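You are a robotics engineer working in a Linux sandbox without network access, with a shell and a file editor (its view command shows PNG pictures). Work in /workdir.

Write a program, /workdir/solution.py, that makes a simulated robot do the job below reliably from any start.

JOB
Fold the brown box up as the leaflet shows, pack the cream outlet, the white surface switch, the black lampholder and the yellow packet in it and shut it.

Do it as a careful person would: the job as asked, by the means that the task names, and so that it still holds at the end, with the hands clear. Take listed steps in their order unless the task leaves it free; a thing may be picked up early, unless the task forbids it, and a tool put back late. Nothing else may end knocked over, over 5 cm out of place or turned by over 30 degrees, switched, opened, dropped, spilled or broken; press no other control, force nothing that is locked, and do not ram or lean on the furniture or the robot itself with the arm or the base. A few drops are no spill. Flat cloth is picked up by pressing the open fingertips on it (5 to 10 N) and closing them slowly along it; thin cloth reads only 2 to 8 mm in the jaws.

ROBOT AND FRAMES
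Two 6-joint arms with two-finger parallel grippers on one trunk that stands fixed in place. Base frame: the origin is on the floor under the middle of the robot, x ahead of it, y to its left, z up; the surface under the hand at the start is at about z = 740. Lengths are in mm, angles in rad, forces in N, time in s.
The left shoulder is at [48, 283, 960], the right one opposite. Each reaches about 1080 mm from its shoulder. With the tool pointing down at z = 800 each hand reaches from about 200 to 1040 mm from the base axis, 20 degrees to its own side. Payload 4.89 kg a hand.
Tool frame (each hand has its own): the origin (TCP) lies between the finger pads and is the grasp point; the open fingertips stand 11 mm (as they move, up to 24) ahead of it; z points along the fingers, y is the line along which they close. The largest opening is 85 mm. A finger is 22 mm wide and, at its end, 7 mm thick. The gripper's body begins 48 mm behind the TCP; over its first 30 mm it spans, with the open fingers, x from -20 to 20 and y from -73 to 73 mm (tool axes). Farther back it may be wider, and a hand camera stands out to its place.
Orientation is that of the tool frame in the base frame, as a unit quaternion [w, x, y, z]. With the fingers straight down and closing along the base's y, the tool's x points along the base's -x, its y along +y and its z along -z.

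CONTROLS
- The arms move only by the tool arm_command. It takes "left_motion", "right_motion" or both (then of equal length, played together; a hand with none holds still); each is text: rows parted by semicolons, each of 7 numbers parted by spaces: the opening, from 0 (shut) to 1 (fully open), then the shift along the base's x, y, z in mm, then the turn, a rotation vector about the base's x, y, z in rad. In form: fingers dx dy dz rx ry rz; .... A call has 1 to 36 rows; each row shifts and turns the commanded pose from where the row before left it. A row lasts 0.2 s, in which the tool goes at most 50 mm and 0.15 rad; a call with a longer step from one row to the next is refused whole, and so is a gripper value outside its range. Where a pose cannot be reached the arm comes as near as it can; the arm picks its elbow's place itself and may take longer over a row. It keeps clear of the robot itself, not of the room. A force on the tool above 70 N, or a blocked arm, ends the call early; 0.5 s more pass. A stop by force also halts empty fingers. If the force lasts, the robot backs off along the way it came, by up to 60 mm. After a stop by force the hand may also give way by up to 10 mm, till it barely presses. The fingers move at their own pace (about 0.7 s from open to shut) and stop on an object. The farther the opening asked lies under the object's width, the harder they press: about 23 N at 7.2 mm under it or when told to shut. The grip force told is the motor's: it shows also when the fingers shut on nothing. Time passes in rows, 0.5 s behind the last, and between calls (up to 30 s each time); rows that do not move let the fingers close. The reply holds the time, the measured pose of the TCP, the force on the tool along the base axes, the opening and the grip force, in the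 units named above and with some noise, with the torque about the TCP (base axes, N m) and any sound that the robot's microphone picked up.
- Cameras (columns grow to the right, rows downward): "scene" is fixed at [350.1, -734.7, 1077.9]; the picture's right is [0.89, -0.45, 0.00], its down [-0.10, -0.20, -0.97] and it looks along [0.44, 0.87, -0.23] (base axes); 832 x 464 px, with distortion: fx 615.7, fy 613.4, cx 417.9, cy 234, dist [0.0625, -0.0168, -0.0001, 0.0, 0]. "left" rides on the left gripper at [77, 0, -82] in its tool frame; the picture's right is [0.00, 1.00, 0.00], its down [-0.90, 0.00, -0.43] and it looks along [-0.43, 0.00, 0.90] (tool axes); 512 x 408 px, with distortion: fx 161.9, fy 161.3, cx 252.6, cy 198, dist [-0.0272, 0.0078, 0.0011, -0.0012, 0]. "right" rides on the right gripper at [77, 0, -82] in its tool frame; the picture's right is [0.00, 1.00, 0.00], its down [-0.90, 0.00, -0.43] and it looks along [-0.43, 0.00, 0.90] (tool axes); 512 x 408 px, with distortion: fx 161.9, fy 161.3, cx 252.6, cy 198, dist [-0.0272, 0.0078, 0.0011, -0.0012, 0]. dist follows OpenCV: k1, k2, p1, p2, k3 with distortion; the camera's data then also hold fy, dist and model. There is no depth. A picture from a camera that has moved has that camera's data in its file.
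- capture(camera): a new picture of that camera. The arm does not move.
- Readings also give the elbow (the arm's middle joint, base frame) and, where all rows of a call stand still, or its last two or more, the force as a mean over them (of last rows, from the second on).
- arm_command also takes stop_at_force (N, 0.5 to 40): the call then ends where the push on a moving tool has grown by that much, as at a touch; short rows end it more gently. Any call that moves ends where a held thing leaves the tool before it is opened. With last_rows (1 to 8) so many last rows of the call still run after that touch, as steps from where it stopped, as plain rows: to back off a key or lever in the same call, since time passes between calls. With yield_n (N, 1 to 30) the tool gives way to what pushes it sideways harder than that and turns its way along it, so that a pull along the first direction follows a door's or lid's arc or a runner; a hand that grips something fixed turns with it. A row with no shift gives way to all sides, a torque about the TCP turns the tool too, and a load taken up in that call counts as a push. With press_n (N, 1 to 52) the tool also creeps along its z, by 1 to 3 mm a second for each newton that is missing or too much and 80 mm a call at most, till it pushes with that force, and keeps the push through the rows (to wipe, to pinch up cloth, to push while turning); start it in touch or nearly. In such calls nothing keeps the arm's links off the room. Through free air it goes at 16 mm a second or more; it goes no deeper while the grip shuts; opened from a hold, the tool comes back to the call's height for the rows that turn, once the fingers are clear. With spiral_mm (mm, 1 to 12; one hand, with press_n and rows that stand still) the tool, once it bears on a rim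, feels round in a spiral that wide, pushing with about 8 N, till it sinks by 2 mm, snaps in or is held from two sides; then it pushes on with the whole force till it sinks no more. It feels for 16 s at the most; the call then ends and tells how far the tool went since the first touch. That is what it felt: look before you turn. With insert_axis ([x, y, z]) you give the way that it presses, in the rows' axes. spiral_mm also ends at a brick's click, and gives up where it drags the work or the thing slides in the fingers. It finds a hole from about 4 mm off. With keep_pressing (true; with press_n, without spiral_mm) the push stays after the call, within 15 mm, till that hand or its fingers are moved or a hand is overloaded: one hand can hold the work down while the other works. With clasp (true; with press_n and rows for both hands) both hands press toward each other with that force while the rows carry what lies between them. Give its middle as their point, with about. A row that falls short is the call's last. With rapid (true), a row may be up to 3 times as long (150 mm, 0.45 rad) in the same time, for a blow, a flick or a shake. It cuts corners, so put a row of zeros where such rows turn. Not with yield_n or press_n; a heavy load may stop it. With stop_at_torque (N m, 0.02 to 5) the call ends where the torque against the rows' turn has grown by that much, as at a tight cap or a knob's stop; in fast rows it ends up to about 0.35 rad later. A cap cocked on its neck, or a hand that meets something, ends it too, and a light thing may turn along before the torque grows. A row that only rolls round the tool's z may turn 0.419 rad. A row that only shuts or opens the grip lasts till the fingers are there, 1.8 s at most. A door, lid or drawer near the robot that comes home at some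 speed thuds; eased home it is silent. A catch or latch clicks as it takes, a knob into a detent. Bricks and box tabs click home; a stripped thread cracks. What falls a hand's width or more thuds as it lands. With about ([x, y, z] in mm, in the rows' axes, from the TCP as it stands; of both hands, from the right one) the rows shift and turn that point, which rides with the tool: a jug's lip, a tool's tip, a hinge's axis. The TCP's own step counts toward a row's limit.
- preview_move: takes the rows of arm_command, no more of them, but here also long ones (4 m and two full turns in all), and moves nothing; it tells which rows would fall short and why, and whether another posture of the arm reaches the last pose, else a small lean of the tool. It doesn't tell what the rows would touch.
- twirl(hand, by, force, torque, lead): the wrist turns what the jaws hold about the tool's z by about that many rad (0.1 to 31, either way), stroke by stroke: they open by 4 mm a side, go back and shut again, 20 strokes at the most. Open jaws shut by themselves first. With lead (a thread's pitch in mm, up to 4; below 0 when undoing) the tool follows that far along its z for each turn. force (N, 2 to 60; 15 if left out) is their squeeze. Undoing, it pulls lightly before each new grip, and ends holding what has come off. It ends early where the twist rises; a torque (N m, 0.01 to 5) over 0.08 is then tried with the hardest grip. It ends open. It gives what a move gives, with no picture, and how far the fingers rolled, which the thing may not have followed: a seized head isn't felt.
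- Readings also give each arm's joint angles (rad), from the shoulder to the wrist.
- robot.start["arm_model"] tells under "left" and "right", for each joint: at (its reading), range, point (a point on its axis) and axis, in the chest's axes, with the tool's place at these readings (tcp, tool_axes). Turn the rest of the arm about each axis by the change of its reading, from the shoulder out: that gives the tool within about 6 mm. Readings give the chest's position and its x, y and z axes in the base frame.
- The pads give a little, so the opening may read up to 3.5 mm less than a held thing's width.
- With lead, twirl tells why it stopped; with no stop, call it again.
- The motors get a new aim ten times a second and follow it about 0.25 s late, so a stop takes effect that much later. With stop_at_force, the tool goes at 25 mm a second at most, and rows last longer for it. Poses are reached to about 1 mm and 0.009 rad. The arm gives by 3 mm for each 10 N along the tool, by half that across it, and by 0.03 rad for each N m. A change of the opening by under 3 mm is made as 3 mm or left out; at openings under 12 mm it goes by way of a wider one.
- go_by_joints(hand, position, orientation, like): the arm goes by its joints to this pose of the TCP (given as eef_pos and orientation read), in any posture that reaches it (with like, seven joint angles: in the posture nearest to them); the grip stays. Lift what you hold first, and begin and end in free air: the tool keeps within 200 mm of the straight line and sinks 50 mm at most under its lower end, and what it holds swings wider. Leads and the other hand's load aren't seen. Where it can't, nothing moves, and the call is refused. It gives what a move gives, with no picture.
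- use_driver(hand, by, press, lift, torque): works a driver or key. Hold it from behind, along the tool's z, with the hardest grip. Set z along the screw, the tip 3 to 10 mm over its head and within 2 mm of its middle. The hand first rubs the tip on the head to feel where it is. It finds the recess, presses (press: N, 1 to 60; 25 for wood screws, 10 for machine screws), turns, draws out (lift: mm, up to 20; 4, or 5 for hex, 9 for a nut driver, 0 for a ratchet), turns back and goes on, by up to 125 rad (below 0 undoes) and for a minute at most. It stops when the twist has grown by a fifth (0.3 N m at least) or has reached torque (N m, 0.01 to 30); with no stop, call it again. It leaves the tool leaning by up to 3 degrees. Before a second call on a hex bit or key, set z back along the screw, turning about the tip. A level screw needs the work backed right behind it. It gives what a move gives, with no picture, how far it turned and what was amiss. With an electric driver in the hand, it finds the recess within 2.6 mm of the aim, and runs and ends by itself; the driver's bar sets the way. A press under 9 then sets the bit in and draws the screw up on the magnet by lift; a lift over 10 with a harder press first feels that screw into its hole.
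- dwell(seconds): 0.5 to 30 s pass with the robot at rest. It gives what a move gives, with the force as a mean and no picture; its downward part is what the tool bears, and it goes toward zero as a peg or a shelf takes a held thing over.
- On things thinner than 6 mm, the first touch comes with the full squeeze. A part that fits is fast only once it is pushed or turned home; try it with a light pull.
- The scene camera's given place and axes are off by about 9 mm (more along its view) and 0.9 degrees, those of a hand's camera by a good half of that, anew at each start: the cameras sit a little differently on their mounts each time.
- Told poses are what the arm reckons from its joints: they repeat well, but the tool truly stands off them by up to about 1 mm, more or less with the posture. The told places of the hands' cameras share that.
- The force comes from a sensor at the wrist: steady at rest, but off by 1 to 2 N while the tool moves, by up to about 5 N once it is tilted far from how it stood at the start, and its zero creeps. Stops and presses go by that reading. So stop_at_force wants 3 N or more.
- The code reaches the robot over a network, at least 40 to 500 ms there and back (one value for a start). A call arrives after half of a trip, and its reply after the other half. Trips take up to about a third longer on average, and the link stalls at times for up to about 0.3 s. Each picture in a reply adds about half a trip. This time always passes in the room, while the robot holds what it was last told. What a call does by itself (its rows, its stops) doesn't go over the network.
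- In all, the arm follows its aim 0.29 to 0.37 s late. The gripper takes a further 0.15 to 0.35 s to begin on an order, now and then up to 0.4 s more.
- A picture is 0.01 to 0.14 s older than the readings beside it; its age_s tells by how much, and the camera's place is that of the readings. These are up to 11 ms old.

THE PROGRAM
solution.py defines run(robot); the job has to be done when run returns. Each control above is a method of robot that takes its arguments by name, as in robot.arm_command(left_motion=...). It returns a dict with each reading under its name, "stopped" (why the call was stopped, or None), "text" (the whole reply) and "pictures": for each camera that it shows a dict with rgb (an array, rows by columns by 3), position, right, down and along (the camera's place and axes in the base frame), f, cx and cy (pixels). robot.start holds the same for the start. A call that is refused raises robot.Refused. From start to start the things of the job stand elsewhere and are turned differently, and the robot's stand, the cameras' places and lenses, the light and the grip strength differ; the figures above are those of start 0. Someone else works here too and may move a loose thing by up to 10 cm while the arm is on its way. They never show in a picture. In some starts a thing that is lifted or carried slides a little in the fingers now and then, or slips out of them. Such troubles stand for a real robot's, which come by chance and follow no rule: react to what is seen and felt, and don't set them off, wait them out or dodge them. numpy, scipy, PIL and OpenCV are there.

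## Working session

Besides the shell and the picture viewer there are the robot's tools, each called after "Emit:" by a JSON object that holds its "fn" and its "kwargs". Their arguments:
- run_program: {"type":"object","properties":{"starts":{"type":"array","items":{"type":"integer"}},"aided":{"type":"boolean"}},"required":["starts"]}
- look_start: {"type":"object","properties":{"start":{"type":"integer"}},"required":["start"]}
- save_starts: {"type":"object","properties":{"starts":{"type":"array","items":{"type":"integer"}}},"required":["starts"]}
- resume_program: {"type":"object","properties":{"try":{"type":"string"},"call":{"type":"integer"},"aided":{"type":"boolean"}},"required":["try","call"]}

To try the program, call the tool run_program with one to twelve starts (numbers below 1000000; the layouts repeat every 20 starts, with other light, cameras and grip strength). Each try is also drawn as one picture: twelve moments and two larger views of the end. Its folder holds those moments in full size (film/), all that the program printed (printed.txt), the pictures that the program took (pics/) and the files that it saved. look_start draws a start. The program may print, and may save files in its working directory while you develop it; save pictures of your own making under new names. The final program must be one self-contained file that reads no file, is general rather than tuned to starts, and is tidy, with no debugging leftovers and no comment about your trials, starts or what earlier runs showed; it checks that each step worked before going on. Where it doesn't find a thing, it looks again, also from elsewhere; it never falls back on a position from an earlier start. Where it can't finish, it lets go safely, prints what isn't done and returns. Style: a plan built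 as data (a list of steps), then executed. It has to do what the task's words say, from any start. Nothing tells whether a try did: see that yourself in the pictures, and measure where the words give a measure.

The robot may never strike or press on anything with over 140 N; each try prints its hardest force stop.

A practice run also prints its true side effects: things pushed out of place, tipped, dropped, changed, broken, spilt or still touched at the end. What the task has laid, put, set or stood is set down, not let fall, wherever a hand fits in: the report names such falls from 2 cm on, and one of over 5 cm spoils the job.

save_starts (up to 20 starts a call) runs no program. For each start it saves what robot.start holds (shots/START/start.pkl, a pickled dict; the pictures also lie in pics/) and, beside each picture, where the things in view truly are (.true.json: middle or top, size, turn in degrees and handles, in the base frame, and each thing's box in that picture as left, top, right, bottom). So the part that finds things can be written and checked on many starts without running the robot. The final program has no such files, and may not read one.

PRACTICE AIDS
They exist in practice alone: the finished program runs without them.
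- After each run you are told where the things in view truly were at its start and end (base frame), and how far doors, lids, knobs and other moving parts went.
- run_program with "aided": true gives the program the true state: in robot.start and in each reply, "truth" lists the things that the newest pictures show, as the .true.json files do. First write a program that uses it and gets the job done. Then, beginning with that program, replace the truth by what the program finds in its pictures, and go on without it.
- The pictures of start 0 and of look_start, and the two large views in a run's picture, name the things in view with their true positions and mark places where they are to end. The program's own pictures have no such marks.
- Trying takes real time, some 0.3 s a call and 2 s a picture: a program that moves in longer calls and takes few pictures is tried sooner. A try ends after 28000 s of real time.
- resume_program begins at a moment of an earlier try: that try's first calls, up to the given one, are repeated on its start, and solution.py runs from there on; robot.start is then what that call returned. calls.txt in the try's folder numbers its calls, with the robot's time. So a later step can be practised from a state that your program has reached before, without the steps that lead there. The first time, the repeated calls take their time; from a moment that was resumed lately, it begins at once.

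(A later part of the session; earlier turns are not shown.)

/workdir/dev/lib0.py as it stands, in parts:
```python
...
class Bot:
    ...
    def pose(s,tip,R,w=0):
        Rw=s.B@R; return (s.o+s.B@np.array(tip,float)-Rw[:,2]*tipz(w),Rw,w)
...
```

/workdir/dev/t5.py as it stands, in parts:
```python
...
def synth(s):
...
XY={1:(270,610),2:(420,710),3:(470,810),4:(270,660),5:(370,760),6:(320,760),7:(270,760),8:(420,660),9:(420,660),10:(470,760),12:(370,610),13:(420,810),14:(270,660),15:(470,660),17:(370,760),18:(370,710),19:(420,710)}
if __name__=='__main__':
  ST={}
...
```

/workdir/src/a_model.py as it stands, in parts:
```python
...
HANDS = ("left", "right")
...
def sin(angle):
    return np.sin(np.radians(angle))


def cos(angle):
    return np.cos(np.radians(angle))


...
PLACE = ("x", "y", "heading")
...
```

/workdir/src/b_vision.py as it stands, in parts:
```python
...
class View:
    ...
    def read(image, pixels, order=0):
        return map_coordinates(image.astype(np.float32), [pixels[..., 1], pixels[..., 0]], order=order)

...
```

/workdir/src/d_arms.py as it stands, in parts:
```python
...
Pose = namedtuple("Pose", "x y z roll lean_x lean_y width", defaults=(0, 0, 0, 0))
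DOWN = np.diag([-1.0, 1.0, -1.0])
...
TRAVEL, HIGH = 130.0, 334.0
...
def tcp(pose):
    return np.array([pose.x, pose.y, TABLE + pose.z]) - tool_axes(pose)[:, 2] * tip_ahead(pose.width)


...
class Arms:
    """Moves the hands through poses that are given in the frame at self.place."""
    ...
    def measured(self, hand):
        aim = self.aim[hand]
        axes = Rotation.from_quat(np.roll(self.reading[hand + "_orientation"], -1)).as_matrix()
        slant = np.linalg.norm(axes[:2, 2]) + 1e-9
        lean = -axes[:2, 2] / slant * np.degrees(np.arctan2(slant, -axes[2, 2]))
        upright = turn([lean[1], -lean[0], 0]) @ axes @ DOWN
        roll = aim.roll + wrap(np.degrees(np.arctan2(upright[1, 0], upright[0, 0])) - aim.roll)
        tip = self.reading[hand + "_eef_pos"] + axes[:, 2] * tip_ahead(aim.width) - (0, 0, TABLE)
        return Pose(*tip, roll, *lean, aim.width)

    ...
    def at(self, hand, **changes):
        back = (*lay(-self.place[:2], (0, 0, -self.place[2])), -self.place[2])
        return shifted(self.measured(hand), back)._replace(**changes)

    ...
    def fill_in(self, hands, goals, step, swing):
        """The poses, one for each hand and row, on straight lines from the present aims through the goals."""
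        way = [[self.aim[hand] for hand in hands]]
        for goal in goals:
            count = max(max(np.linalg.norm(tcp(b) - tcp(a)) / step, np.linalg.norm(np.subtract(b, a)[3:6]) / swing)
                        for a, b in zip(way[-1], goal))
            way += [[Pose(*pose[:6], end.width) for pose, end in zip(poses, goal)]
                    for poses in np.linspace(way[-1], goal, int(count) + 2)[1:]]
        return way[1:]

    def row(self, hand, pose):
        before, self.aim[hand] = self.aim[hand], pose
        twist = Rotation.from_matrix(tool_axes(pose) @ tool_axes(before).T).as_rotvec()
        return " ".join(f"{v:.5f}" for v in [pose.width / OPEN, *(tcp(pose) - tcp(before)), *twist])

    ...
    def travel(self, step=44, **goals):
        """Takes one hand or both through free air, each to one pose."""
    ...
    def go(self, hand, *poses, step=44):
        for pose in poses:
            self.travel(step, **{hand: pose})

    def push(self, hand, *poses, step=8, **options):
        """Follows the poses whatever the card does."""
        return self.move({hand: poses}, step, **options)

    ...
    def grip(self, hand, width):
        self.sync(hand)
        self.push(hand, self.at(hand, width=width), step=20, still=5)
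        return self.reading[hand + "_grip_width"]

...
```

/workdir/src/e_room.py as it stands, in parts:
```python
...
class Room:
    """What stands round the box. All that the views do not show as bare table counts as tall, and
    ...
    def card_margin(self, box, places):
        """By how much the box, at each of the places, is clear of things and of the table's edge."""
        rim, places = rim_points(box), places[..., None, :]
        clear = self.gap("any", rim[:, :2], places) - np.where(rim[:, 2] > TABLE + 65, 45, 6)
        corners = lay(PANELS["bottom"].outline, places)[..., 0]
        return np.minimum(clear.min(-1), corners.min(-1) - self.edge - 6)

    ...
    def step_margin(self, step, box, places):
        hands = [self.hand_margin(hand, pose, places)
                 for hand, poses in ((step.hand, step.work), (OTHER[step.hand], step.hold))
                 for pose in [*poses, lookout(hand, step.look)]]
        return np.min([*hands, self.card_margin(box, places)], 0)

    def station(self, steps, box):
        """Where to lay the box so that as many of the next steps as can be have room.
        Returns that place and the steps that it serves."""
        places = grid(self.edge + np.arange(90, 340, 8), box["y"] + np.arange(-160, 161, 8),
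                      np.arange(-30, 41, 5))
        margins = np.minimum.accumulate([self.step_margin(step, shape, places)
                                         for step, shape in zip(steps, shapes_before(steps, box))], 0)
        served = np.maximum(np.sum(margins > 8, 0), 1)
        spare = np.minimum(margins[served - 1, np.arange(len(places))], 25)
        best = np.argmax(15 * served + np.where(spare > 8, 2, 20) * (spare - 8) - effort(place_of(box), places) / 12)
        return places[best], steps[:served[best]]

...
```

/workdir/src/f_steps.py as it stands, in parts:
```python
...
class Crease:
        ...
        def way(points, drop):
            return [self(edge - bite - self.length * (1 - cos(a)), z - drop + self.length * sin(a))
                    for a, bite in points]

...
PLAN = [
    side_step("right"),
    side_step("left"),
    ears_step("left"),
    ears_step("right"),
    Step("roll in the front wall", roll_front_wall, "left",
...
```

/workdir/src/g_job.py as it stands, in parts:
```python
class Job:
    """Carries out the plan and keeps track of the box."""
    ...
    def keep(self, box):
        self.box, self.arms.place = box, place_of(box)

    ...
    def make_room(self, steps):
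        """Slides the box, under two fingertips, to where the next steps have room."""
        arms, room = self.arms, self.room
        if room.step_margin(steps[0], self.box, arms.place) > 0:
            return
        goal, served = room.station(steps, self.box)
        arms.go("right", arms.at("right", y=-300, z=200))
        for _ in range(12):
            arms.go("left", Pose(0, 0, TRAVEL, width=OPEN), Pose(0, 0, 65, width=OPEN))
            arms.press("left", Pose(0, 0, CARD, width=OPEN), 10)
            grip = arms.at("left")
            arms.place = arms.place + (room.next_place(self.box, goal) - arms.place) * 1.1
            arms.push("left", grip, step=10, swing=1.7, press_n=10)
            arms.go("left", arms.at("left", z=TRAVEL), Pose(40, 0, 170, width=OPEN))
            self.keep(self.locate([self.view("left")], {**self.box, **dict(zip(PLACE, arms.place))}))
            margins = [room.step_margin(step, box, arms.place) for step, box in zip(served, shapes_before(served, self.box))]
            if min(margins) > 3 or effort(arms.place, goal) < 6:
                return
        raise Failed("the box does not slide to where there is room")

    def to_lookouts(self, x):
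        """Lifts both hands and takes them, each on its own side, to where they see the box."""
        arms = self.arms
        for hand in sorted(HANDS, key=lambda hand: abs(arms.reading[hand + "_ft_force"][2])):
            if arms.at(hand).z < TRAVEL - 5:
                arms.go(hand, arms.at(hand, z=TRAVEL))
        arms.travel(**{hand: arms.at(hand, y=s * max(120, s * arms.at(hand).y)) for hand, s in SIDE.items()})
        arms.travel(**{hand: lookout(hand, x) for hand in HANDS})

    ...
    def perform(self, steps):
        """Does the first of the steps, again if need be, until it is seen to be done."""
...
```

```bash
cd /workdir; cat > dev/dry.py <<'E'
"""Kinematic dry run of the plan on synthetic rooms: records both hands' poses at every row."""
import sys,pickle; sys.path.insert(0,'dev')
exec(open('dev/t5.py').read().split("if __name__")[0])
class Fake:
    Refused=KeyError
    def __init__(s):
        s.P={'left':[np.array([504,247,1077.]),DOWN.copy()],'right':[np.array([679,-240,1036.]),DOWN.copy()]}; s.w={h:85 for h in HANDS}; s.t=0; s.rec=[]; s.tag=None; s.start=s.reply(); s.n=0
    def reply(s):
        r={'stopped':None,'text':'','time_s':s.t}
        for h,(p,R) in s.P.items(): r[h+'_eef_pos']=p.copy(); r[h+'_orientation']=np.roll(Rotation.from_matrix(R).as_quat(),1); r[h+'_ft_force']=np.zeros(3); r[h+'_grip_width']=s.w[h]
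        return r
    def arm_command(s,**k):
        R={h:[np.array(r.split(),float) for r in k[h+'_motion'].split(';')] for h in HANDS if h+'_motion' in k}; s.n+=1; s.t+=0.7
        for rows in zip(*R.values()):
            for h,r in zip(R,rows):
                assert np.linalg.norm(r[1:4])<=50 and np.linalg.norm(r[4:])<=0.15 and 0<=r[0]<=1,r
                s.P[h]=[s.P[h][0]+r[1:4],Rotation.from_rotvec(r[4:]).as_matrix()@s.P[h][1]]; s.w[h]=r[0]*85
            s.t+=0.2; s.rec.append((s.tag,{h:(v[0].copy(),v[1].copy(),s.w[h]) for h,v in s.P.items()}))
        return s.reply()
    def dwell(s,seconds): s.t+=seconds; return s.reply()
def touch(self,hand,pose,force=4,step=2):
    if force>=6: self.push(hand,pose,step=step); return False
    a=np.array(self.at(hand)[:3]); d=np.array(pose[:3])-a; p=np.array(pose[:3])-d/np.linalg.norm(d)*6
    self.push(hand,pose._replace(x=p[0],y=p[1],z=p[2]),step=step); return True
Arms.touch=touch
Job.view=lambda s,h:None
def loc(self,views,box,hinges=()):
    if not hinges and 'goal' in G: box={**box,**dict(zip(PLACE,G.pop('goal')))}
    return dict(box)
Job.locate=loc; G={}
_np=Room.next_place
def nxt(self,b,g): G['goal']=_np(self,b,g); return G['goal']
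Room.next_place=nxt
OUT={}
for s in map(int,sys.argv[1:]) if sys.argv[1:] else range(20):
    F=Fake(); job=Job(F); job.room,box,xy=synth(s); job.keep(box); job.arms.travel(left=Pose(-200,300,HIGH),right=Pose(-200,-300,HIGH)) if abs(box['heading'])<40 else None
    T=[]
    for i,step in enumerate(PLAN):
        F.tag=i; t=F.t
        if step.item: continue
        job.perform(PLAN[i:]); T.append(int(F.t-t))
    print(s,T,int(F.t),F.n); OUT[s]=F.rec
pickle.dump(OUT,open('my/dry.pkl','wb'))
E
python dev/dry.py 2>&1 | tail -22
```

```text
1 [74, 52, 63, 62, 101, 82, 86, 54, 53, 53, 100] 786 303
2 [55, 52, 63, 62, 101, 82, 53, 54, 53, 52, 81] 716 265
3 [75, 53, 63, 63, 82, 82, 53, 54, 53, 52, 82] 718 265
4 [55, 52, 62, 62, 100, 82, 86, 54, 53, 86, 82] 781 301
5 [55, 52, 63, 62, 100, 82, 53, 54, 53, 52, 100] 735 275
6 [55, 52, 62, 83, 81, 82, 53, 54, 90, 52, 101] 774 295
7 [74, 53, 63, 63, 101, 82, 86, 54, 53, 53, 81] 769 293
8 [55, 52, 84, 62, 82, 82, 53, 54, 53, 53, 81] 719 266
9 [89, 53, 63, 63, 82, 82, 53, 54, 53, 53, 99] 751 283
10 [55, 52, 63, 63, 102, 82, 53, 54, 53, 53, 82] 718 265
Traceback (most recent call last):
  File "/workdir/dev/dry.py", line 41, in <module>
    job.perform(PLAN[i:]); T.append(int(F.t-t))
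    ~~~~~~~~~~~^^^^^^^^^^
  File "<string>", line 1082, in perform
  File "<string>", line 1048, in to_lookouts
  File "<string>", line 518, in travel
  File "<string>", line 495, in move
  File "/workdir/dev/dry.py", line 16, in arm_command
    assert np.linalg.norm(r[1:4])<=50 and np.linalg.norm(r[4:])<=0.15 and 0<=r[0]<=1,r
           ^^^^^^^^^^^^^^^^^^^^^^^^^^^^^^^^^^^^^^^^^^^^^^^^^^^^^^^^^^^^^^^^^^^^^^^^^
AssertionError: [  0. -52.  -2.   1.  -0.   0.   0.]
```

```bash
cd /workdir; python - <<'E'
s=open('src/d_arms.py').read()
i=s.index('        for goal in goals:\n            count'); j=s.index('        return way[1:]')
s=s[:i]+'''        for goal in goals:
            start = [a._replace(width=b.width) for a, b in zip(way[-1], goal)]
            count = max(max(np.linalg.norm(tcp(b) - tcp(a)) / step, np.linalg.norm(np.subtract(b, a)[3:6]) / swing)
                        for a, b in zip(start, goal))
            line = np.linspace(start, goal, int(count) + 2)[int(start == way[-1]):]
            way += [[Pose(*pose) for pose in poses] for poses in line]
'''+s[j:]
open('src/d_arms.py','w').write(s)
s=open('src/e_room.py').read()
s=s.replace("return np.min([*hands, self.card_margin(box, places)], 0)","return np.min([*hands, self.card_margin(box, places), 3 * (32 - abs(places[..., 2]))], 0)")
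s=s.replace("np.arange(-30, 41, 5))","np.arange(-25, 26, 5))")
open('src/e_room.py','w').write(s)
s=open('src/g_job.py').read()
s=s.replace('''        arms.go("right", arms.at("right", y=-300, z=200))
''','''        arms.place = np.array([min(goal[0], self.box["x"]), min(goal[1], self.box["y"]), 0])
        arms.go("right", Pose(0, -280, 230))
        self.keep(self.box)
''')
open('src/g_job.py','w').write(s)
E
python dev/dry.py 2>&1 | tail -11; python - <<'E'
import pickle,numpy as np
from scipy.spatial.transform import Rotation
O=pickle.load(open('/workdir/my/dry.pkl','rb'))
B={'left':np.array([60,420.]),'right':np.array([60,-420.])}
def pts(h,p,R,w):
    wr=p-R[:,2]*242; d=wr[:2]-B[h]; az=np.arctan2(d[1],d[0])+(1 if h=='left' else -1)*np.arcsin(127/np.linalg.norm(d))
    n=np.array([-np.sin(az),np.cos(az),0]); u=np.cross(n,-R[:,2]); u/=np.linalg.norm(u)
    return np.array([wr,wr-u*100,wr+R[:,2]*100,p-R[:,2]*70,p+R@[77,0,-82]])
out=[]
for s,rec in O.items():
    best={}
    for tag,P in rec:
        if tag is None: continue
        a,b=(pts(h,*P[h]) for h in B); D=np.linalg.norm(a[:,None]-b[None],axis=2); d=D[:3,:3].min(); e=D[2:,2:].min()
        if d<best.get(tag,(999,))[0]: best[tag]=(d,P)
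        if e<best.get((tag,),(999,))[0]: best[tag,]=(e,P)
    print(s,[int(v[0]) for k,v in best.items() if type(k)==int],[int(v[0]) for k,v in best.items() if type(k)!=int])
    out+=[(s,k,d,{h:(P[h][0].tolist(),P[h][1].tolist(),P[h][2]) for h in B}) for k,(d,P) in best.items() if d<165 and type(k)==int or d<135]
print(len(out)); pickle.dump(out,open('/workdir/my/close.pkl','wb'))
E
```

```text
9 [90, 53, 65, 65, 84, 82, 54, 54, 53, 54, 102] 764 283
10 [56, 52, 65, 65, 104, 82, 54, 55, 53, 54, 84] 730 265
11 [130, 53, 65, 64, 84, 82, 54, 55, 53, 54, 84] 782 288
12 [74, 53, 65, 65, 84, 82, 54, 54, 53, 54, 84] 730 265
13 [56, 53, 64, 64, 103, 82, 73, 55, 53, 53, 84] 748 275
14 [55, 53, 65, 65, 117, 82, 88, 54, 53, 72, 84] 796 301
15 [77, 53, 65, 65, 84, 82, 53, 54, 53, 53, 84] 731 265
16 [56, 53, 85, 64, 105, 117, 54, 55, 53, 102, 104] 856 330
17 [56, 53, 65, 99, 83, 82, 54, 54, 53, 54, 103] 764 284
18 [56, 53, 65, 64, 103, 82, 54, 54, 53, 53, 84] 729 265
19 [127, 53, 65, 65, 84, 82, 54, 54, 53, 54, 84] 779 288
0 [136, 140, 137, 142, 118, 147, 111, 134, 133, 134, 165] [136, 138, 139, 139, 114, 125, 106, 139, 127, 132, 104]
1 [136, 136, 150, 150, 118, 147, 111, 132, 118, 134, 165] [136, 136, 139, 139, 114, 125, 93, 132, 118, 132, 104]
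2 [136, 136, 150, 150, 118, 147, 94, 126, 118, 134, 165] [136, 136, 139, 139, 114, 125, 93, 132, 118, 132, 104]
3 [136, 136, 137, 142, 118, 147, 111, 135, 133, 134, 165] [136, 136, 139, 139, 114, 125, 106, 139, 127, 132, 104]
4 [136, 136, 150, 150, 118, 147, 105, 132, 118, 129, 165] [136, 136, 139, 139, 114, 125, 93, 132, 118, 132, 104]
5 [136, 136, 131, 136, 114, 147, 106, 132, 118, 134, 165] [136, 136, 139, 139, 114, 125, 93, 132, 118, 132, 104]
6 [136, 136, 150, 150, 116, 147, 109, 132, 118, 134, 165] [136, 136, 139, 139, 114, 125, 93, 132, 118, 132, 104]
7 [136, 136, 138, 144, 118, 147, 116, 132, 118, 134, 165] [136, 136, 139, 139, 114, 125, 93, 132, 118, 132, 104]
8 [136, 136, 150, 150, 118, 147, 105, 132, 118, 134, 165] [136, 136, 139, 139, 114, 125, 93, 132, 118, 132, 104]
9 [136, 136, 150, 150, 118, 147, 102, 132, 118, 134, 165] [136, 136, 139, 139, 114, 125, 93, 132, 118, 132, 104]
10 [136, 136, 142, 147, 118, 147, 105, 132, 129, 134, 165] [136, 136, 139, 142, 114, 125, 101, 136, 125, 132, 104]
11 [136, 136, 150, 150, 117, 147, 102, 132, 118, 134, 165] [136, 136, 139, 139, 114, 125, 93, 132, 118, 132, 104]
12 [136, 136, 150, 150, 117, 147, 113, 132, 118, 134, 165] [136, 136, 139, 139, 114, 125, 93, 132, 118, 132, 104]
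13 [136, 136, 118, 120, 118, 147, 92, 119, 125, 126, 165] [136, 136, 139, 142, 114, 125, 99, 135, 122, 132, 104]
14 [136, 136, 137, 143, 118, 147, 119, 132, 118, 134, 165] [136, 136, 139, 139, 114, 125, 93, 132, 118, 132, 104]
15 [136, 136, 150, 150, 118, 147, 101, 132, 118, 134, 165] [136, 136, 139, 139, 114, 125, 93, 132, 118, 132, 104]
16 [136, 136, 107, 106, 118, 146, 90, 121, 118, 99, 165] [136, 136, 139, 139, 114, 125, 93, 132, 118, 132, 104]
17 [136, 136, 150, 150, 115, 147, 105, 132, 118, 134, 165] [136, 136, 139, 139, 114, 125, 93, 132, 118, 132, 104]
18 [136, 136, 142, 148, 115, 147, 110, 132, 118, 134, 165] [136, 136, 139, 139, 114, 125, 93, 132, 118, 132, 104]
19 [136, 136, 147, 150, 118, 147, 99, 132, 118, 134, 165] [136, 136, 139, 139, 114, 125, 93, 132, 118, 132, 104]
336
```

```bash
cd /workdir; cat > solution.py <<'E'
import pickle,numpy as np
from scipy.spatial.transform import Rotation
def run(robot):
    C=pickle.load(open('/workdir/my/close.pkl','rb')); bad=0
    for s,k,d,P in C:
        kw={}
        for h in P:
            p=np.array(robot.start[h+'_eef_pos']); R=Rotation.from_quat(np.roll(robot.start[h+'_orientation'],-1))
            q=np.array(P[h][0]); rv=(Rotation.from_matrix(P[h][1])*R.inv()).as_rotvec(); side=np.array([0,80 if h=='left' else -80,60])
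            kw[h+'_motion']=';'.join(' '.join('%.4f'%v for v in r) for r in ([P[h][2]/85,*(q+side-p),*rv],[P[h][2]/85,*-side,0,0,0]))
        t=robot.preview_move(**kw)['text']
        if (s,k)==(0,0): print(t)
        if 'short' in t: print(s,k,int(d),t.replace('\n',' ')[:230]); bad+=1
    print(bad,len(C))
E
```

```text
(no output)
```

Emit:
{"fn": "run_program", "kwargs": {"starts": [0]}}

```text
start 0: the program ran to its end; ended at 22 s after 336 calls; force stops 0; side effects: none; picture: runs/040_start0/film.png
truly, at the start (base frame, mm): brown box middle [719.0, 238.0, 741.0], turned -98.0 degrees; cream outlet middle [730.0, -35.0, 765.0], turned -90.0 degrees; brown box inside top [721.0, 238.0, 743.0], turned -98.0 degrees; white surface switch middle [730.0, -127.0, 763.0], turned -90.0 degrees; black lampholder middle [625.0, -35.0, 766.0], turned -90.0 degrees; yellow packet middle [625.0, -127.0, 761.0], turned -90.0 degrees; small black board middle [680.0, -80.0, 745.0], turned -90.0 degrees; brown box inner wall middle [559.0, 262.0, 741.0], turned to -0.0 degrees (shut 90.0, open 0.0); card box leaflet middle [946.0, -180.0, 873.0], turned -88.0 degrees; brown box wall top middle [586.0, 258.0, 741.0], turned to -0.0 degrees (shut 90.0, open 0.0); brown box front wall middle [614.0, 254.0, 741.0], turned to -0.0 degrees (shut 90.0, open 0.0); brown box right front ear middle [596.0, 139.0, 741.0], turned to -0.0 degrees (shut 90.0, open 0.0); brown box left front ear middle [630.0, 368.0, 741.0], turned to -0.0 degrees (shut 90.0, open 0.0); white face plate middle [790.0, -495.0, 757.0], turned -90.0 degrees; brown box right side middle [702.0, 123.0, 741.0], turned to 0.0 degrees (shut 90.0, open 0.0); brown box left side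 middle [736.0, 353.0, 741.0], turned to 0.0 degrees (shut 90.0, open 0.0)
truly, at the end (base frame, mm): brown box middle [719.0, 238.0, 741.0], turned -98.0 degrees; cream outlet middle [730.0, -35.0, 765.0], turned -90.0 degrees; brown box inside top [721.0, 238.0, 743.0], turned -98.0 degrees; white surface switch middle [730.0, -127.0, 763.0], turned -90.0 degrees; black lampholder middle [625.0, -35.0, 766.0], turned -90.0 degrees; yellow packet middle [625.0, -127.0, 761.0], turned -90.0 degrees; small black board middle [680.0, -80.0, 745.0], turned -90.0 degrees; brown box inner wall middle [559.0, 262.0, 741.0], turned to -0.0 degrees (shut 90.0, open 0.0); card box leaflet middle [946.0, -180.0, 873.0], turned -88.0 degrees; brown box wall top middle [586.0, 258.0, 741.0], turned to -0.0 degrees (shut 90.0, open 0.0); brown box front wall middle [614.0, 254.0, 741.0], turned to -0.0 degrees (shut 90.0, open 0.0); brown box right front ear middle [596.0, 139.0, 741.0], turned to -0.0 degrees (shut 90.0, open 0.0); brown box left front ear middle [630.0, 368.0, 741.0], turned to -0.0 degrees (shut 90.0, open 0.0); white face plate middle [790.0, -495.0, 757.0], turned -90.0 degrees; brown box right side middle [702.0, 123.0, 741.0], turned to 0.0 degrees (shut 90.0, open 0.0); brown box left side middle [736.0, 353.0, 741.0], turned to 0.0 degrees (shut 90.0, open 0.0)
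truly, parts that move: brown box inner wall turns from 90 (shut) to 0 (open) degrees: -0 at the start, -0 to -0 on the way, -0 at the end; brown box wall top turns from 90 (shut) to 0 (open) degrees: -0 at the start, -0 to -0 on the way, -0 at the end; brown box front wall turns from 90 (shut) to 0 (open) degrees: -0 at the start, -0 to -0 on the way, -0 at the end; brown box right front ear turns from 90 (shut) to 0 (open) degrees: -0 at the start, -0 to -0 on the way, -0 at the end; brown box left front ear turns from 90 (shut) to 0 (open) degrees: -0 at the start, -0 to -0 on the way, -0 at the end; brown box right side turns from 90 (shut) to 0 (open) degrees: 0 at the start, 0 to 0 on the way, 0 at the end; brown box left side turns from 90 (shut) to 0 (open) degrees: 0 at the start, 0 to 0 on the way, 0 at the end
every row is in reach
0 336
```

```bash
cd /workdir && ls src dev && wc -l src/*
```

```text
dev:
build.sh
dry.py
e1.py
e2.py
e3.py
e4.py
e5.py
e6.py
e7.py
fit0.py
hook.py
lib0.py
t1.py
t2.py
t3.py
t4.py
t5.py
truth.py
viz.py

src:
a_model.py
b_vision.py
c_items.py
d_arms.py
e_room.py
f_steps.py
g_job.py
  148 src/a_model.py
  189 src/b_vision.py
   61 src/c_items.py
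  152 src/d_arms.py
  104 src/e_room.py
  306 src/f_steps.py
  147 src/g_job.py
 1107 total
```

```bash
cd /workdir && cat src/a_model.py src/b_vision.py
```

```text
"""Fold the brown mailer box, pack four things in it and shut it.

One hand pins the card to the table while the other folds. The card springs back, so each crease
is bent past its mark and held. The hand cameras measure the box before and after every step.

Lengths are in mm, angles in degrees. The box frame lies on the table under the middle of the
box's bottom, with x toward the lid and y to the left.
"""
import re
from collections import namedtuple

import cv2
import numpy as np
from scipy.ndimage import distance_transform_edt, map_coordinates
from scipy.optimize import least_squares
from scipy.spatial.transform import Rotation

TABLE = 740.0
CARD = 2.7
BOARD, BOARD_TOP = np.array([95.0, 110.0]), 10.0
HANDS = ("left", "right")
SIDE = {"left": 1, "right": -1}
OTHER = {"left": "right", "right": "left"}


class Failed(Exception):
    """A step did not have its effect."""


def sin(angle):
    return np.sin(np.radians(angle))


def cos(angle):
    return np.cos(np.radians(angle))


def wrap(angle, period=360):
    return (angle + period / 2) % period - period / 2


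def turn(vector):
    return Rotation.from_rotvec(np.radians(vector)).as_matrix()


def lay(points, place):
    """Takes xy points from a frame at place = (x, y, heading) to the base frame; both broadcast."""
    points, place = np.asarray(points, float), np.asarray(place, float)
    c, s = cos(place[..., 2]), sin(place[..., 2])
    return np.stack([place[..., 0] + c * points[..., 0] - s * points[..., 1],
                     place[..., 1] + s * points[..., 0] + c * points[..., 1]], -1)


def grid(*axes):
    return np.stack(np.meshgrid(*axes, indexing="ij"), -1).reshape(-1, len(axes)).astype(float)


def at_height(xy, z):
    return np.concatenate([xy, np.broadcast_to(np.asarray(z, float), xy.shape[:-1])[..., None]], -1)


# ---------------------------------------------------------------------------------------- the box

Panel = namedtuple("Panel", "parent hinge out outline")


def both_halves(half):
    return half + [(x, -y) for x, y in reversed(half)]


def make_panels():
    """The flat blank: each panel's parent, the middle of its hinge, the way it extends, its outline."""
    panels = {
        "bottom": (None, (81.5, 0), (-1, 0), both_halves([(-81.7, 91.4), (81.5, 91.4)])),
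        "front wall": ("bottom", (-81.7, 0), (-1, 0), both_halves([(-131, 92), (-81.7, 92)])),
        "wall top": ("front wall", (-131, 0), (-1, 0), both_halves([(-137.5, 88.6), (-131, 89.5)])),
        "inner wall": ("wall top", (-137.5, 0), (-1, 0), both_halves(
            [(-184.2, 33), (-187.1, 35), (-187.1, 66), (-184.2, 68), (-184.3, 85.8), (-137.5, 88.6)])),
        "back wall": (None, (81.5, 0), (1, 0), both_halves([(81.5, 92), (130.7, 92)])),
        "lid": ("back wall", (130.7, 0), (1, 0), both_halves([(130.7, 87.5), (283.6, 87.5)])),
        "flap": ("lid", (283.6, 0), (1, 0), both_halves([(283.6, 82.4), (324.8, 70.6)])),
    }
    for hand, s in SIDE.items():
        for name, parent, hinge, out, outline in [
            ("side", "bottom", (0, 91.4), (0, 1), [(-79, 91.4), (-79, 140.2), (79, 140.2), (79, 91.4)]),
            ("front ear", hand + " side", (-78.3, 116), (-1, 0),
             [(-78.3, 94), (-137.8, 94), (-138.1, 128.5), (-117.6, 138.7), (-78.3, 138.3)]),
            ("back ear", hand + " side", (78.3, 116), (1, 0),
             [(78.3, 94), (78.3, 138.2), (114.8, 138.7), (134.9, 128.6), (135, 94)]),
            ("wing", "lid", (210, 87.5), (0, 1), [(137, 87.5), (140.7, 98.4), (151, 109.9), (168.5, 120.9),
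                                                 (182.8, 128), (261.7, 128), (277.6, 87.5)]),
        ]:
            panels[f"{hand} {name}"] = (parent, (hinge[0], s * hinge[1]), (out[0], s * out[1]),
                                        [(x, s * y) for x, y in outline][::s])
    return {name: Panel(p[0], *(np.array(v, float) for v in p[1:])) for name, p in panels.items()}


def edge_samples(outline):
    """Points along a clockwise outline, with their outward normals."""
    points, normals = [], []
    for a, b in zip(outline, np.roll(outline, -1, 0)):
        length = np.linalg.norm(b - a)
        for d in np.arange(4, length - 3.9, 4):
            points.append(a + (b - a) * d / length)
            normals.append(np.array([a[1] - b[1], b[0] - a[0]]) / length)
    return np.array(points), np.array(normals)


PANELS = make_panels()
EDGES = {name: edge_samples(panel.outline) for name, panel in PANELS.items()}
PLACE = ("x", "y", "heading")


def panel_frames(box):
    """For a box (a dict of its place and its hinge angles): each panel's rotation and shift."""
    frames = {None: (turn([0, 0, box["heading"]]), np.array([box["x"], box["y"], TABLE]))}
    for name, panel in PANELS.items():
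        rotation, shift = frames[panel.parent]
        fold = turn(np.array([panel.out[1], -panel.out[0], 0]) * box.get(name, 0))
        pivot = np.array([*panel.hinge, CARD / 2])
        frames[name] = (rotation @ fold, shift + rotation @ (pivot - fold @ pivot))
    return frames


def on_panel(frame, xy, z=CARD / 2):
    return at_height(xy, z) @ frame[0].T + frame[1]


def rim_points(box):
    """Points along the panels' edges, in the box frame."""
    frames = panel_frames({**box, "x": 0, "y": 0, "heading": 0})
    return np.vstack([on_panel(frames[name], points[::4]) for name, (points, _) in EDGES.items()])


def box_points(box):
    """Points on the card and points on the table round it, in the box frame."""
    frames = panel_frames({**box, "x": 0, "y": 0, "heading": 0})
    card = np.vstack([on_panel(frames[name], (points - 3 * normals)[::4])
                      for name, (points, normals) in EDGES.items()])
    ring = grid(np.arange(-220, 360, 16), np.arange(-176, 177, 16))
    hulls = [cv2.convexHull(on_panel(frames[name], panel.outline)[:, :2].astype(np.float32))
             for name, panel in PANELS.items()]
    gap = np.array([-max(cv2.pointPolygonTest(hull, tuple(p), True) for hull in hulls) for p in ring])
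    return card, at_height(ring[(gap > 8) & (gap < 28)], TABLE)


def place_of(box):
    return np.array([box[name] for name in PLACE], float)


# ----------------------------------------------------------------------------------------- seeing

class View:
    """A hand camera's picture. Colours are taken relative to the green table top, which cancels
    the light and the camera's cast. mount is that camera's correction: shift, turn and zoom."""

    def __init__(self, hand, picture, mount):
        self.hand, self.picture, self.mount = hand, picture, mount
        self.eye = np.array(picture["position"], float)
        self.axes = np.array([picture["right"], picture["down"], picture["along"]], float).T
        self.size = picture["rgb"].shape[:2]
        rgb = cv2.GaussianBlur(picture["rgb"].astype(np.float32), (0, 0), 0.7) + 4
        rgb /= self.table_colour(rgb)
        self.light = np.log(rgb[..., 1])
        self.red = np.log(rgb[..., 0]) - self.light
        self.blue = np.log(rgb[..., 2]) - self.light
        self.warm = rgb[..., 0] - 0.5 * (rgb[..., 1] + rgb[..., 2])
        self.table = (self.red < 0.05) & (abs(self.blue + 0.02) < 0.09) & (self.light > -1.0)
        self.card = (self.red > 0.19) & (self.red < 0.5) & (self.blue < -0.09) & (self.blue > -0.42)
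        self.dark = (self.light < 0) & ~self.table & ~self.card
        self.cover = 1.0 * self.card - self.table

    @staticmethod
    def table_colour(rgb):
        log = np.log(rgb[::2, ::2].reshape(-1, 3))
        log = log[log[:, 1] > np.log(55)]
        green = log[:, 1] - 0.75 * log[:, 0] - 0.25 * log[:, 2]
        return np.exp(np.median(log[green > np.percentile(green, 97) - 0.05], 0))

    def camera(self, mount):
        mount = self.mount if mount is None else mount
        focus = np.array([self.picture["f"], self.picture["fy"]]) * (1 + mount[6] / 100)
        return self.eye + self.axes @ mount[:3], self.axes @ turn(mount[3:6]), focus

    def project(self, points, mount=None):
        eye, axes, focus = self.camera(mount)
        local = (points - eye) @ axes
        x, y = (np.clip(local[..., i] / np.maximum(local[..., 2], 5), -8, 8) for i in (0, 1))
        k1, k2, p1, p2, k3 = self.picture["dist"]
        r2 = np.minimum(x * x + y * y, 4.5)
        k = 1 + r2 * (k1 + r2 * (k2 + r2 * k3))
        bent = np.stack([x * k + 2 * p1 * x * y + p2 * (r2 + 2 * x * x),
                         y * k + 2 * p2 * x * y + p1 * (r2 + 2 * y * y)], -1)
        return bent * focus + (self.picture["cx"], self.picture["cy"])

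    def back_project(self, pixels, z):
        eye, axes, focus = self.camera(None)
        matrix = np.array([[focus[0], 0, self.picture["cx"]], [0, focus[1], self.picture["cy"]], [0, 0, 1]])
        rays = cv2.undistortPoints(np.array(pixels, float).reshape(-1, 1, 2), matrix,
                                   np.array(self.picture["dist"], float))[:, 0]
        rays = at_height(rays, 1) @ axes.T
        return eye[:2] + rays[:, :2] * (z - eye[2]) / np.minimum(rays[:, 2:], -0.05)

    @staticmethod
    def read(image, pixels, order=0):
        return map_coordinates(image.astype(np.float32), [pixels[..., 1], pixels[..., 0]], order=order)

    def silhouette(self, box):
        mask = np.zeros(self.size, np.uint8)
        frames = panel_frames(box)
        for name, panel in PANELS.items():
            corners = panel.outline
            ends = np.roll(corners, -1, 0)
            outline = np.linspace(corners, ends, 8, endpoint=False, axis=1).reshape(-1, 2)
            for z in (0, CARD / 2, CARD):
                pixels = self.project(on_panel(frames[name], outline, z))
                cv2.fillPoly(mask, [np.round(pixels * 8).astype(np.int32)], 1, shift=3)
        return mask

    def find_edges(self, box, reach):
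        """Where the box's outline shows against the table, within reach pixels of where it is due."""
        frames, mask = panel_frames(box), self.silhouette(box)
        steps = np.arange(-reach - 4, reach + 4.1, 0.5)
        found = []
        for name, (points, normals) in EDGES.items():
            low, high, ahead, along = (self.project(on_panel(frames[name], xy, z)) for xy, z in [
                (points, 0), (points, CARD), (points + normals, 0), (points + normals[:, ::-1] * (1, -1), 0)])
            across = (along - low)[:, ::-1] * (1, -1)
            scale = np.linalg.norm(across, axis=1) + 1e-9
            across /= scale[:, None]
            facing = np.sum((ahead - low) * across, 1)
            across *= np.sign(facing)[:, None]
            upper = np.sum((high - low) * across, 1) > 0
            due = np.where(upper[:, None], high, low)
            line = due[:, None] + across[:, None] * steps[:, None]
            good = (abs(facing) > 0.12 * scale) & (scale > 0.2)
            good &= (self.read(mask, due + 2.5 * across) + self.read(mask, due + 5 * across)) == 0
            good &= np.all((line[:, [0, -1]] > 1) & (line[:, [0, -1]] < np.array(self.size[::-1]) - 2), (1, 2))
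            warm, card, table = (self.read(self.warm, line, 1), self.read(self.card, line),
                                 self.read(self.table, line))
            for i in np.flatnonzero(good):
                fall = (warm[i, 5:-11] - warm[i, 11:-5]) * card[i, 3:-13] * table[i, 15:-1]
                k = 8 + np.argmax(fall / (1 + 0.03 * abs(steps[8:-8])))
                if fall[k - 8] > 0.07:
                    slope = np.maximum(warm[i, k - 5:k + 4] - warm[i, k - 3:k + 6], 0) ** 2
                    edge = due[i] + across[i] * (slope @ steps[k - 4:k + 5] / slope.sum())
                    found.append((name, [*points[i], CARD * upper[i], *edge, *across[i]]))
        return {name: np.array([row for n, row in found if n == name]) for name in {n for n, _ in found}}


def fit_box(views, box, spread, reaches=(9, 4, 2), calibrate=False):
    """Fits the entries of box named in spread (each with its expected error) to the outlines in the
    views, and with calibrate the cameras' mounts too. Returns the box, each entry's remaining error
    and the number of outline points that agree."""
    names = list(spread)
    mounts = {view.hand: view.mount for view in views} if calibrate else {}
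    start = np.concatenate([[box.get(name, 0) for name in names], [0], *mounts.values()])
    prior = np.concatenate([list(spread.values()), [0.3], *[[8, 8, 12, 1, 1, 1, 0.5]] * len(mounts)])

    def unpack(x):
        return {**box, **dict(zip(names, x))}, dict(zip(mounts, x[len(names) + 1:].reshape(-1, 7)))

    def misfit(x):
        trial, trial_mounts = unpack(x)
        frames = panel_frames(trial)
        errors = [(x - start) / prior * 0.4]
        for view, seen, rows in edges:
            points = np.vstack([on_panel(frames[name], r[:, :2], r[:, 2]) for name, r in seen.items()])
            pixels = view.project(points, trial_mounts.get(view.hand))
            errors.append(np.sum((rows[:, 3:5] - pixels) * rows[:, 5:], 1) - x[len(names)])
        return np.concatenate(errors)

    x = start
    for reach in reaches:
        edges = [(view, view.find_edges(unpack(x)[0], reach)) for view in views]
        edges = [(view, seen, np.vstack(list(seen.values()))) for view, seen in edges if seen]
        result = least_squares(misfit, x, loss="soft_l1" if reach > 4 else "cauchy", f_scale=0.8,
                               x_scale=prior, max_nfev=15)
        x = result.x
        for hand, mount in unpack(x)[1].items():
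            mounts[hand][:] = mount
    error = np.sqrt(np.diag(np.linalg.inv(result.jac.T @ result.jac + np.diag(1e-3 / prior ** 2))))
    return unpack(x)[0], dict(zip(names, error)), int(np.sum(abs(result.fun[len(x):]) < 1))


def search(views, pattern, colour, start, shift, swing):
    """The place, within shift and swing of start, where colour(view) is high at the pattern's first
    points and low at its second. Returns the match (2 is perfect) and the place."""
    best = np.array(start, float)
    for step, blur in ((20, 4), (7, 2), (3, 1)):
        shifts, swings = (np.arange(-np.ceil(r / s), np.ceil(r / s) + 1) * s
                          for r, s in ((shift, step), (swing, step / 2.5)))
        places = best + grid(shifts, shifts, swings)
        score = np.zeros(len(places))
        for view in views:
            image = cv2.GaussianBlur(colour(view).astype(np.float32), (0, 0), blur)
            for points, sign in zip(pattern, (1, -1)):
                points = points[::step // 7 + 1]
                pixels = view.project(at_height(lay(points[:, :2], places[:, None]), points[:, 2]))
                score += sign * view.read(image, pixels).mean(1)
        best, shift, swing = places[np.argmax(score)], step, step / 2.5
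    return score.max() / len(views), best


def search_box(views, box, starts, shift, swing):
    pattern = box_points(box)
    found = [search(views, pattern, lambda view: view.cover, start, shift, swing) for start in starts]
    x, y, heading = max(found, key=lambda match: match[0])[1]
    return {**box, "x": x, "y": y, "heading": wrap(heading)}


def best_angle(views, box, name):
    """The angle of a hinge at which the silhouette holds most card and least table. Between angles
    that look alike, the one that the box has wins."""
    def merit(angle):
        cover = sum(view.cover[view.silhouette({**box, name: angle}) > 0].sum() for view in views)
        return cover - abs(angle - box[name])

    return max([box[name], *range(0, 140, 10)], key=merit)


def conflict(views, box):
    """The share of the box's silhouette that shows bare table."""
    masks = [cv2.erode(view.silhouette(box), np.ones((3, 3), np.uint8)) > 0 for view in views]
    table, card = (sum(getattr(view, name)[mask].sum() for view, mask in zip(views, masks))
                   for name in ("table", "card"))
    return (table + 1) / (table + card + 1)


def find_board(views):
    """The place of the dark board that the things lie on."""
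    points = grid(np.arange(-110, 111, 10), np.arange(-125, 126, 10))
    beyond = np.max(abs(points) - BOARD, 1)
    pattern = [at_height(points[(beyond > low) & (beyond < high)], TABLE + BOARD_TOP)
               for low, high in ((-20, -2), (2, 20))]
    return search(views, pattern, lambda view: 1.0 * view.dark - view.table - view.card,
                  (600, -130, 0), 260, 90)
```

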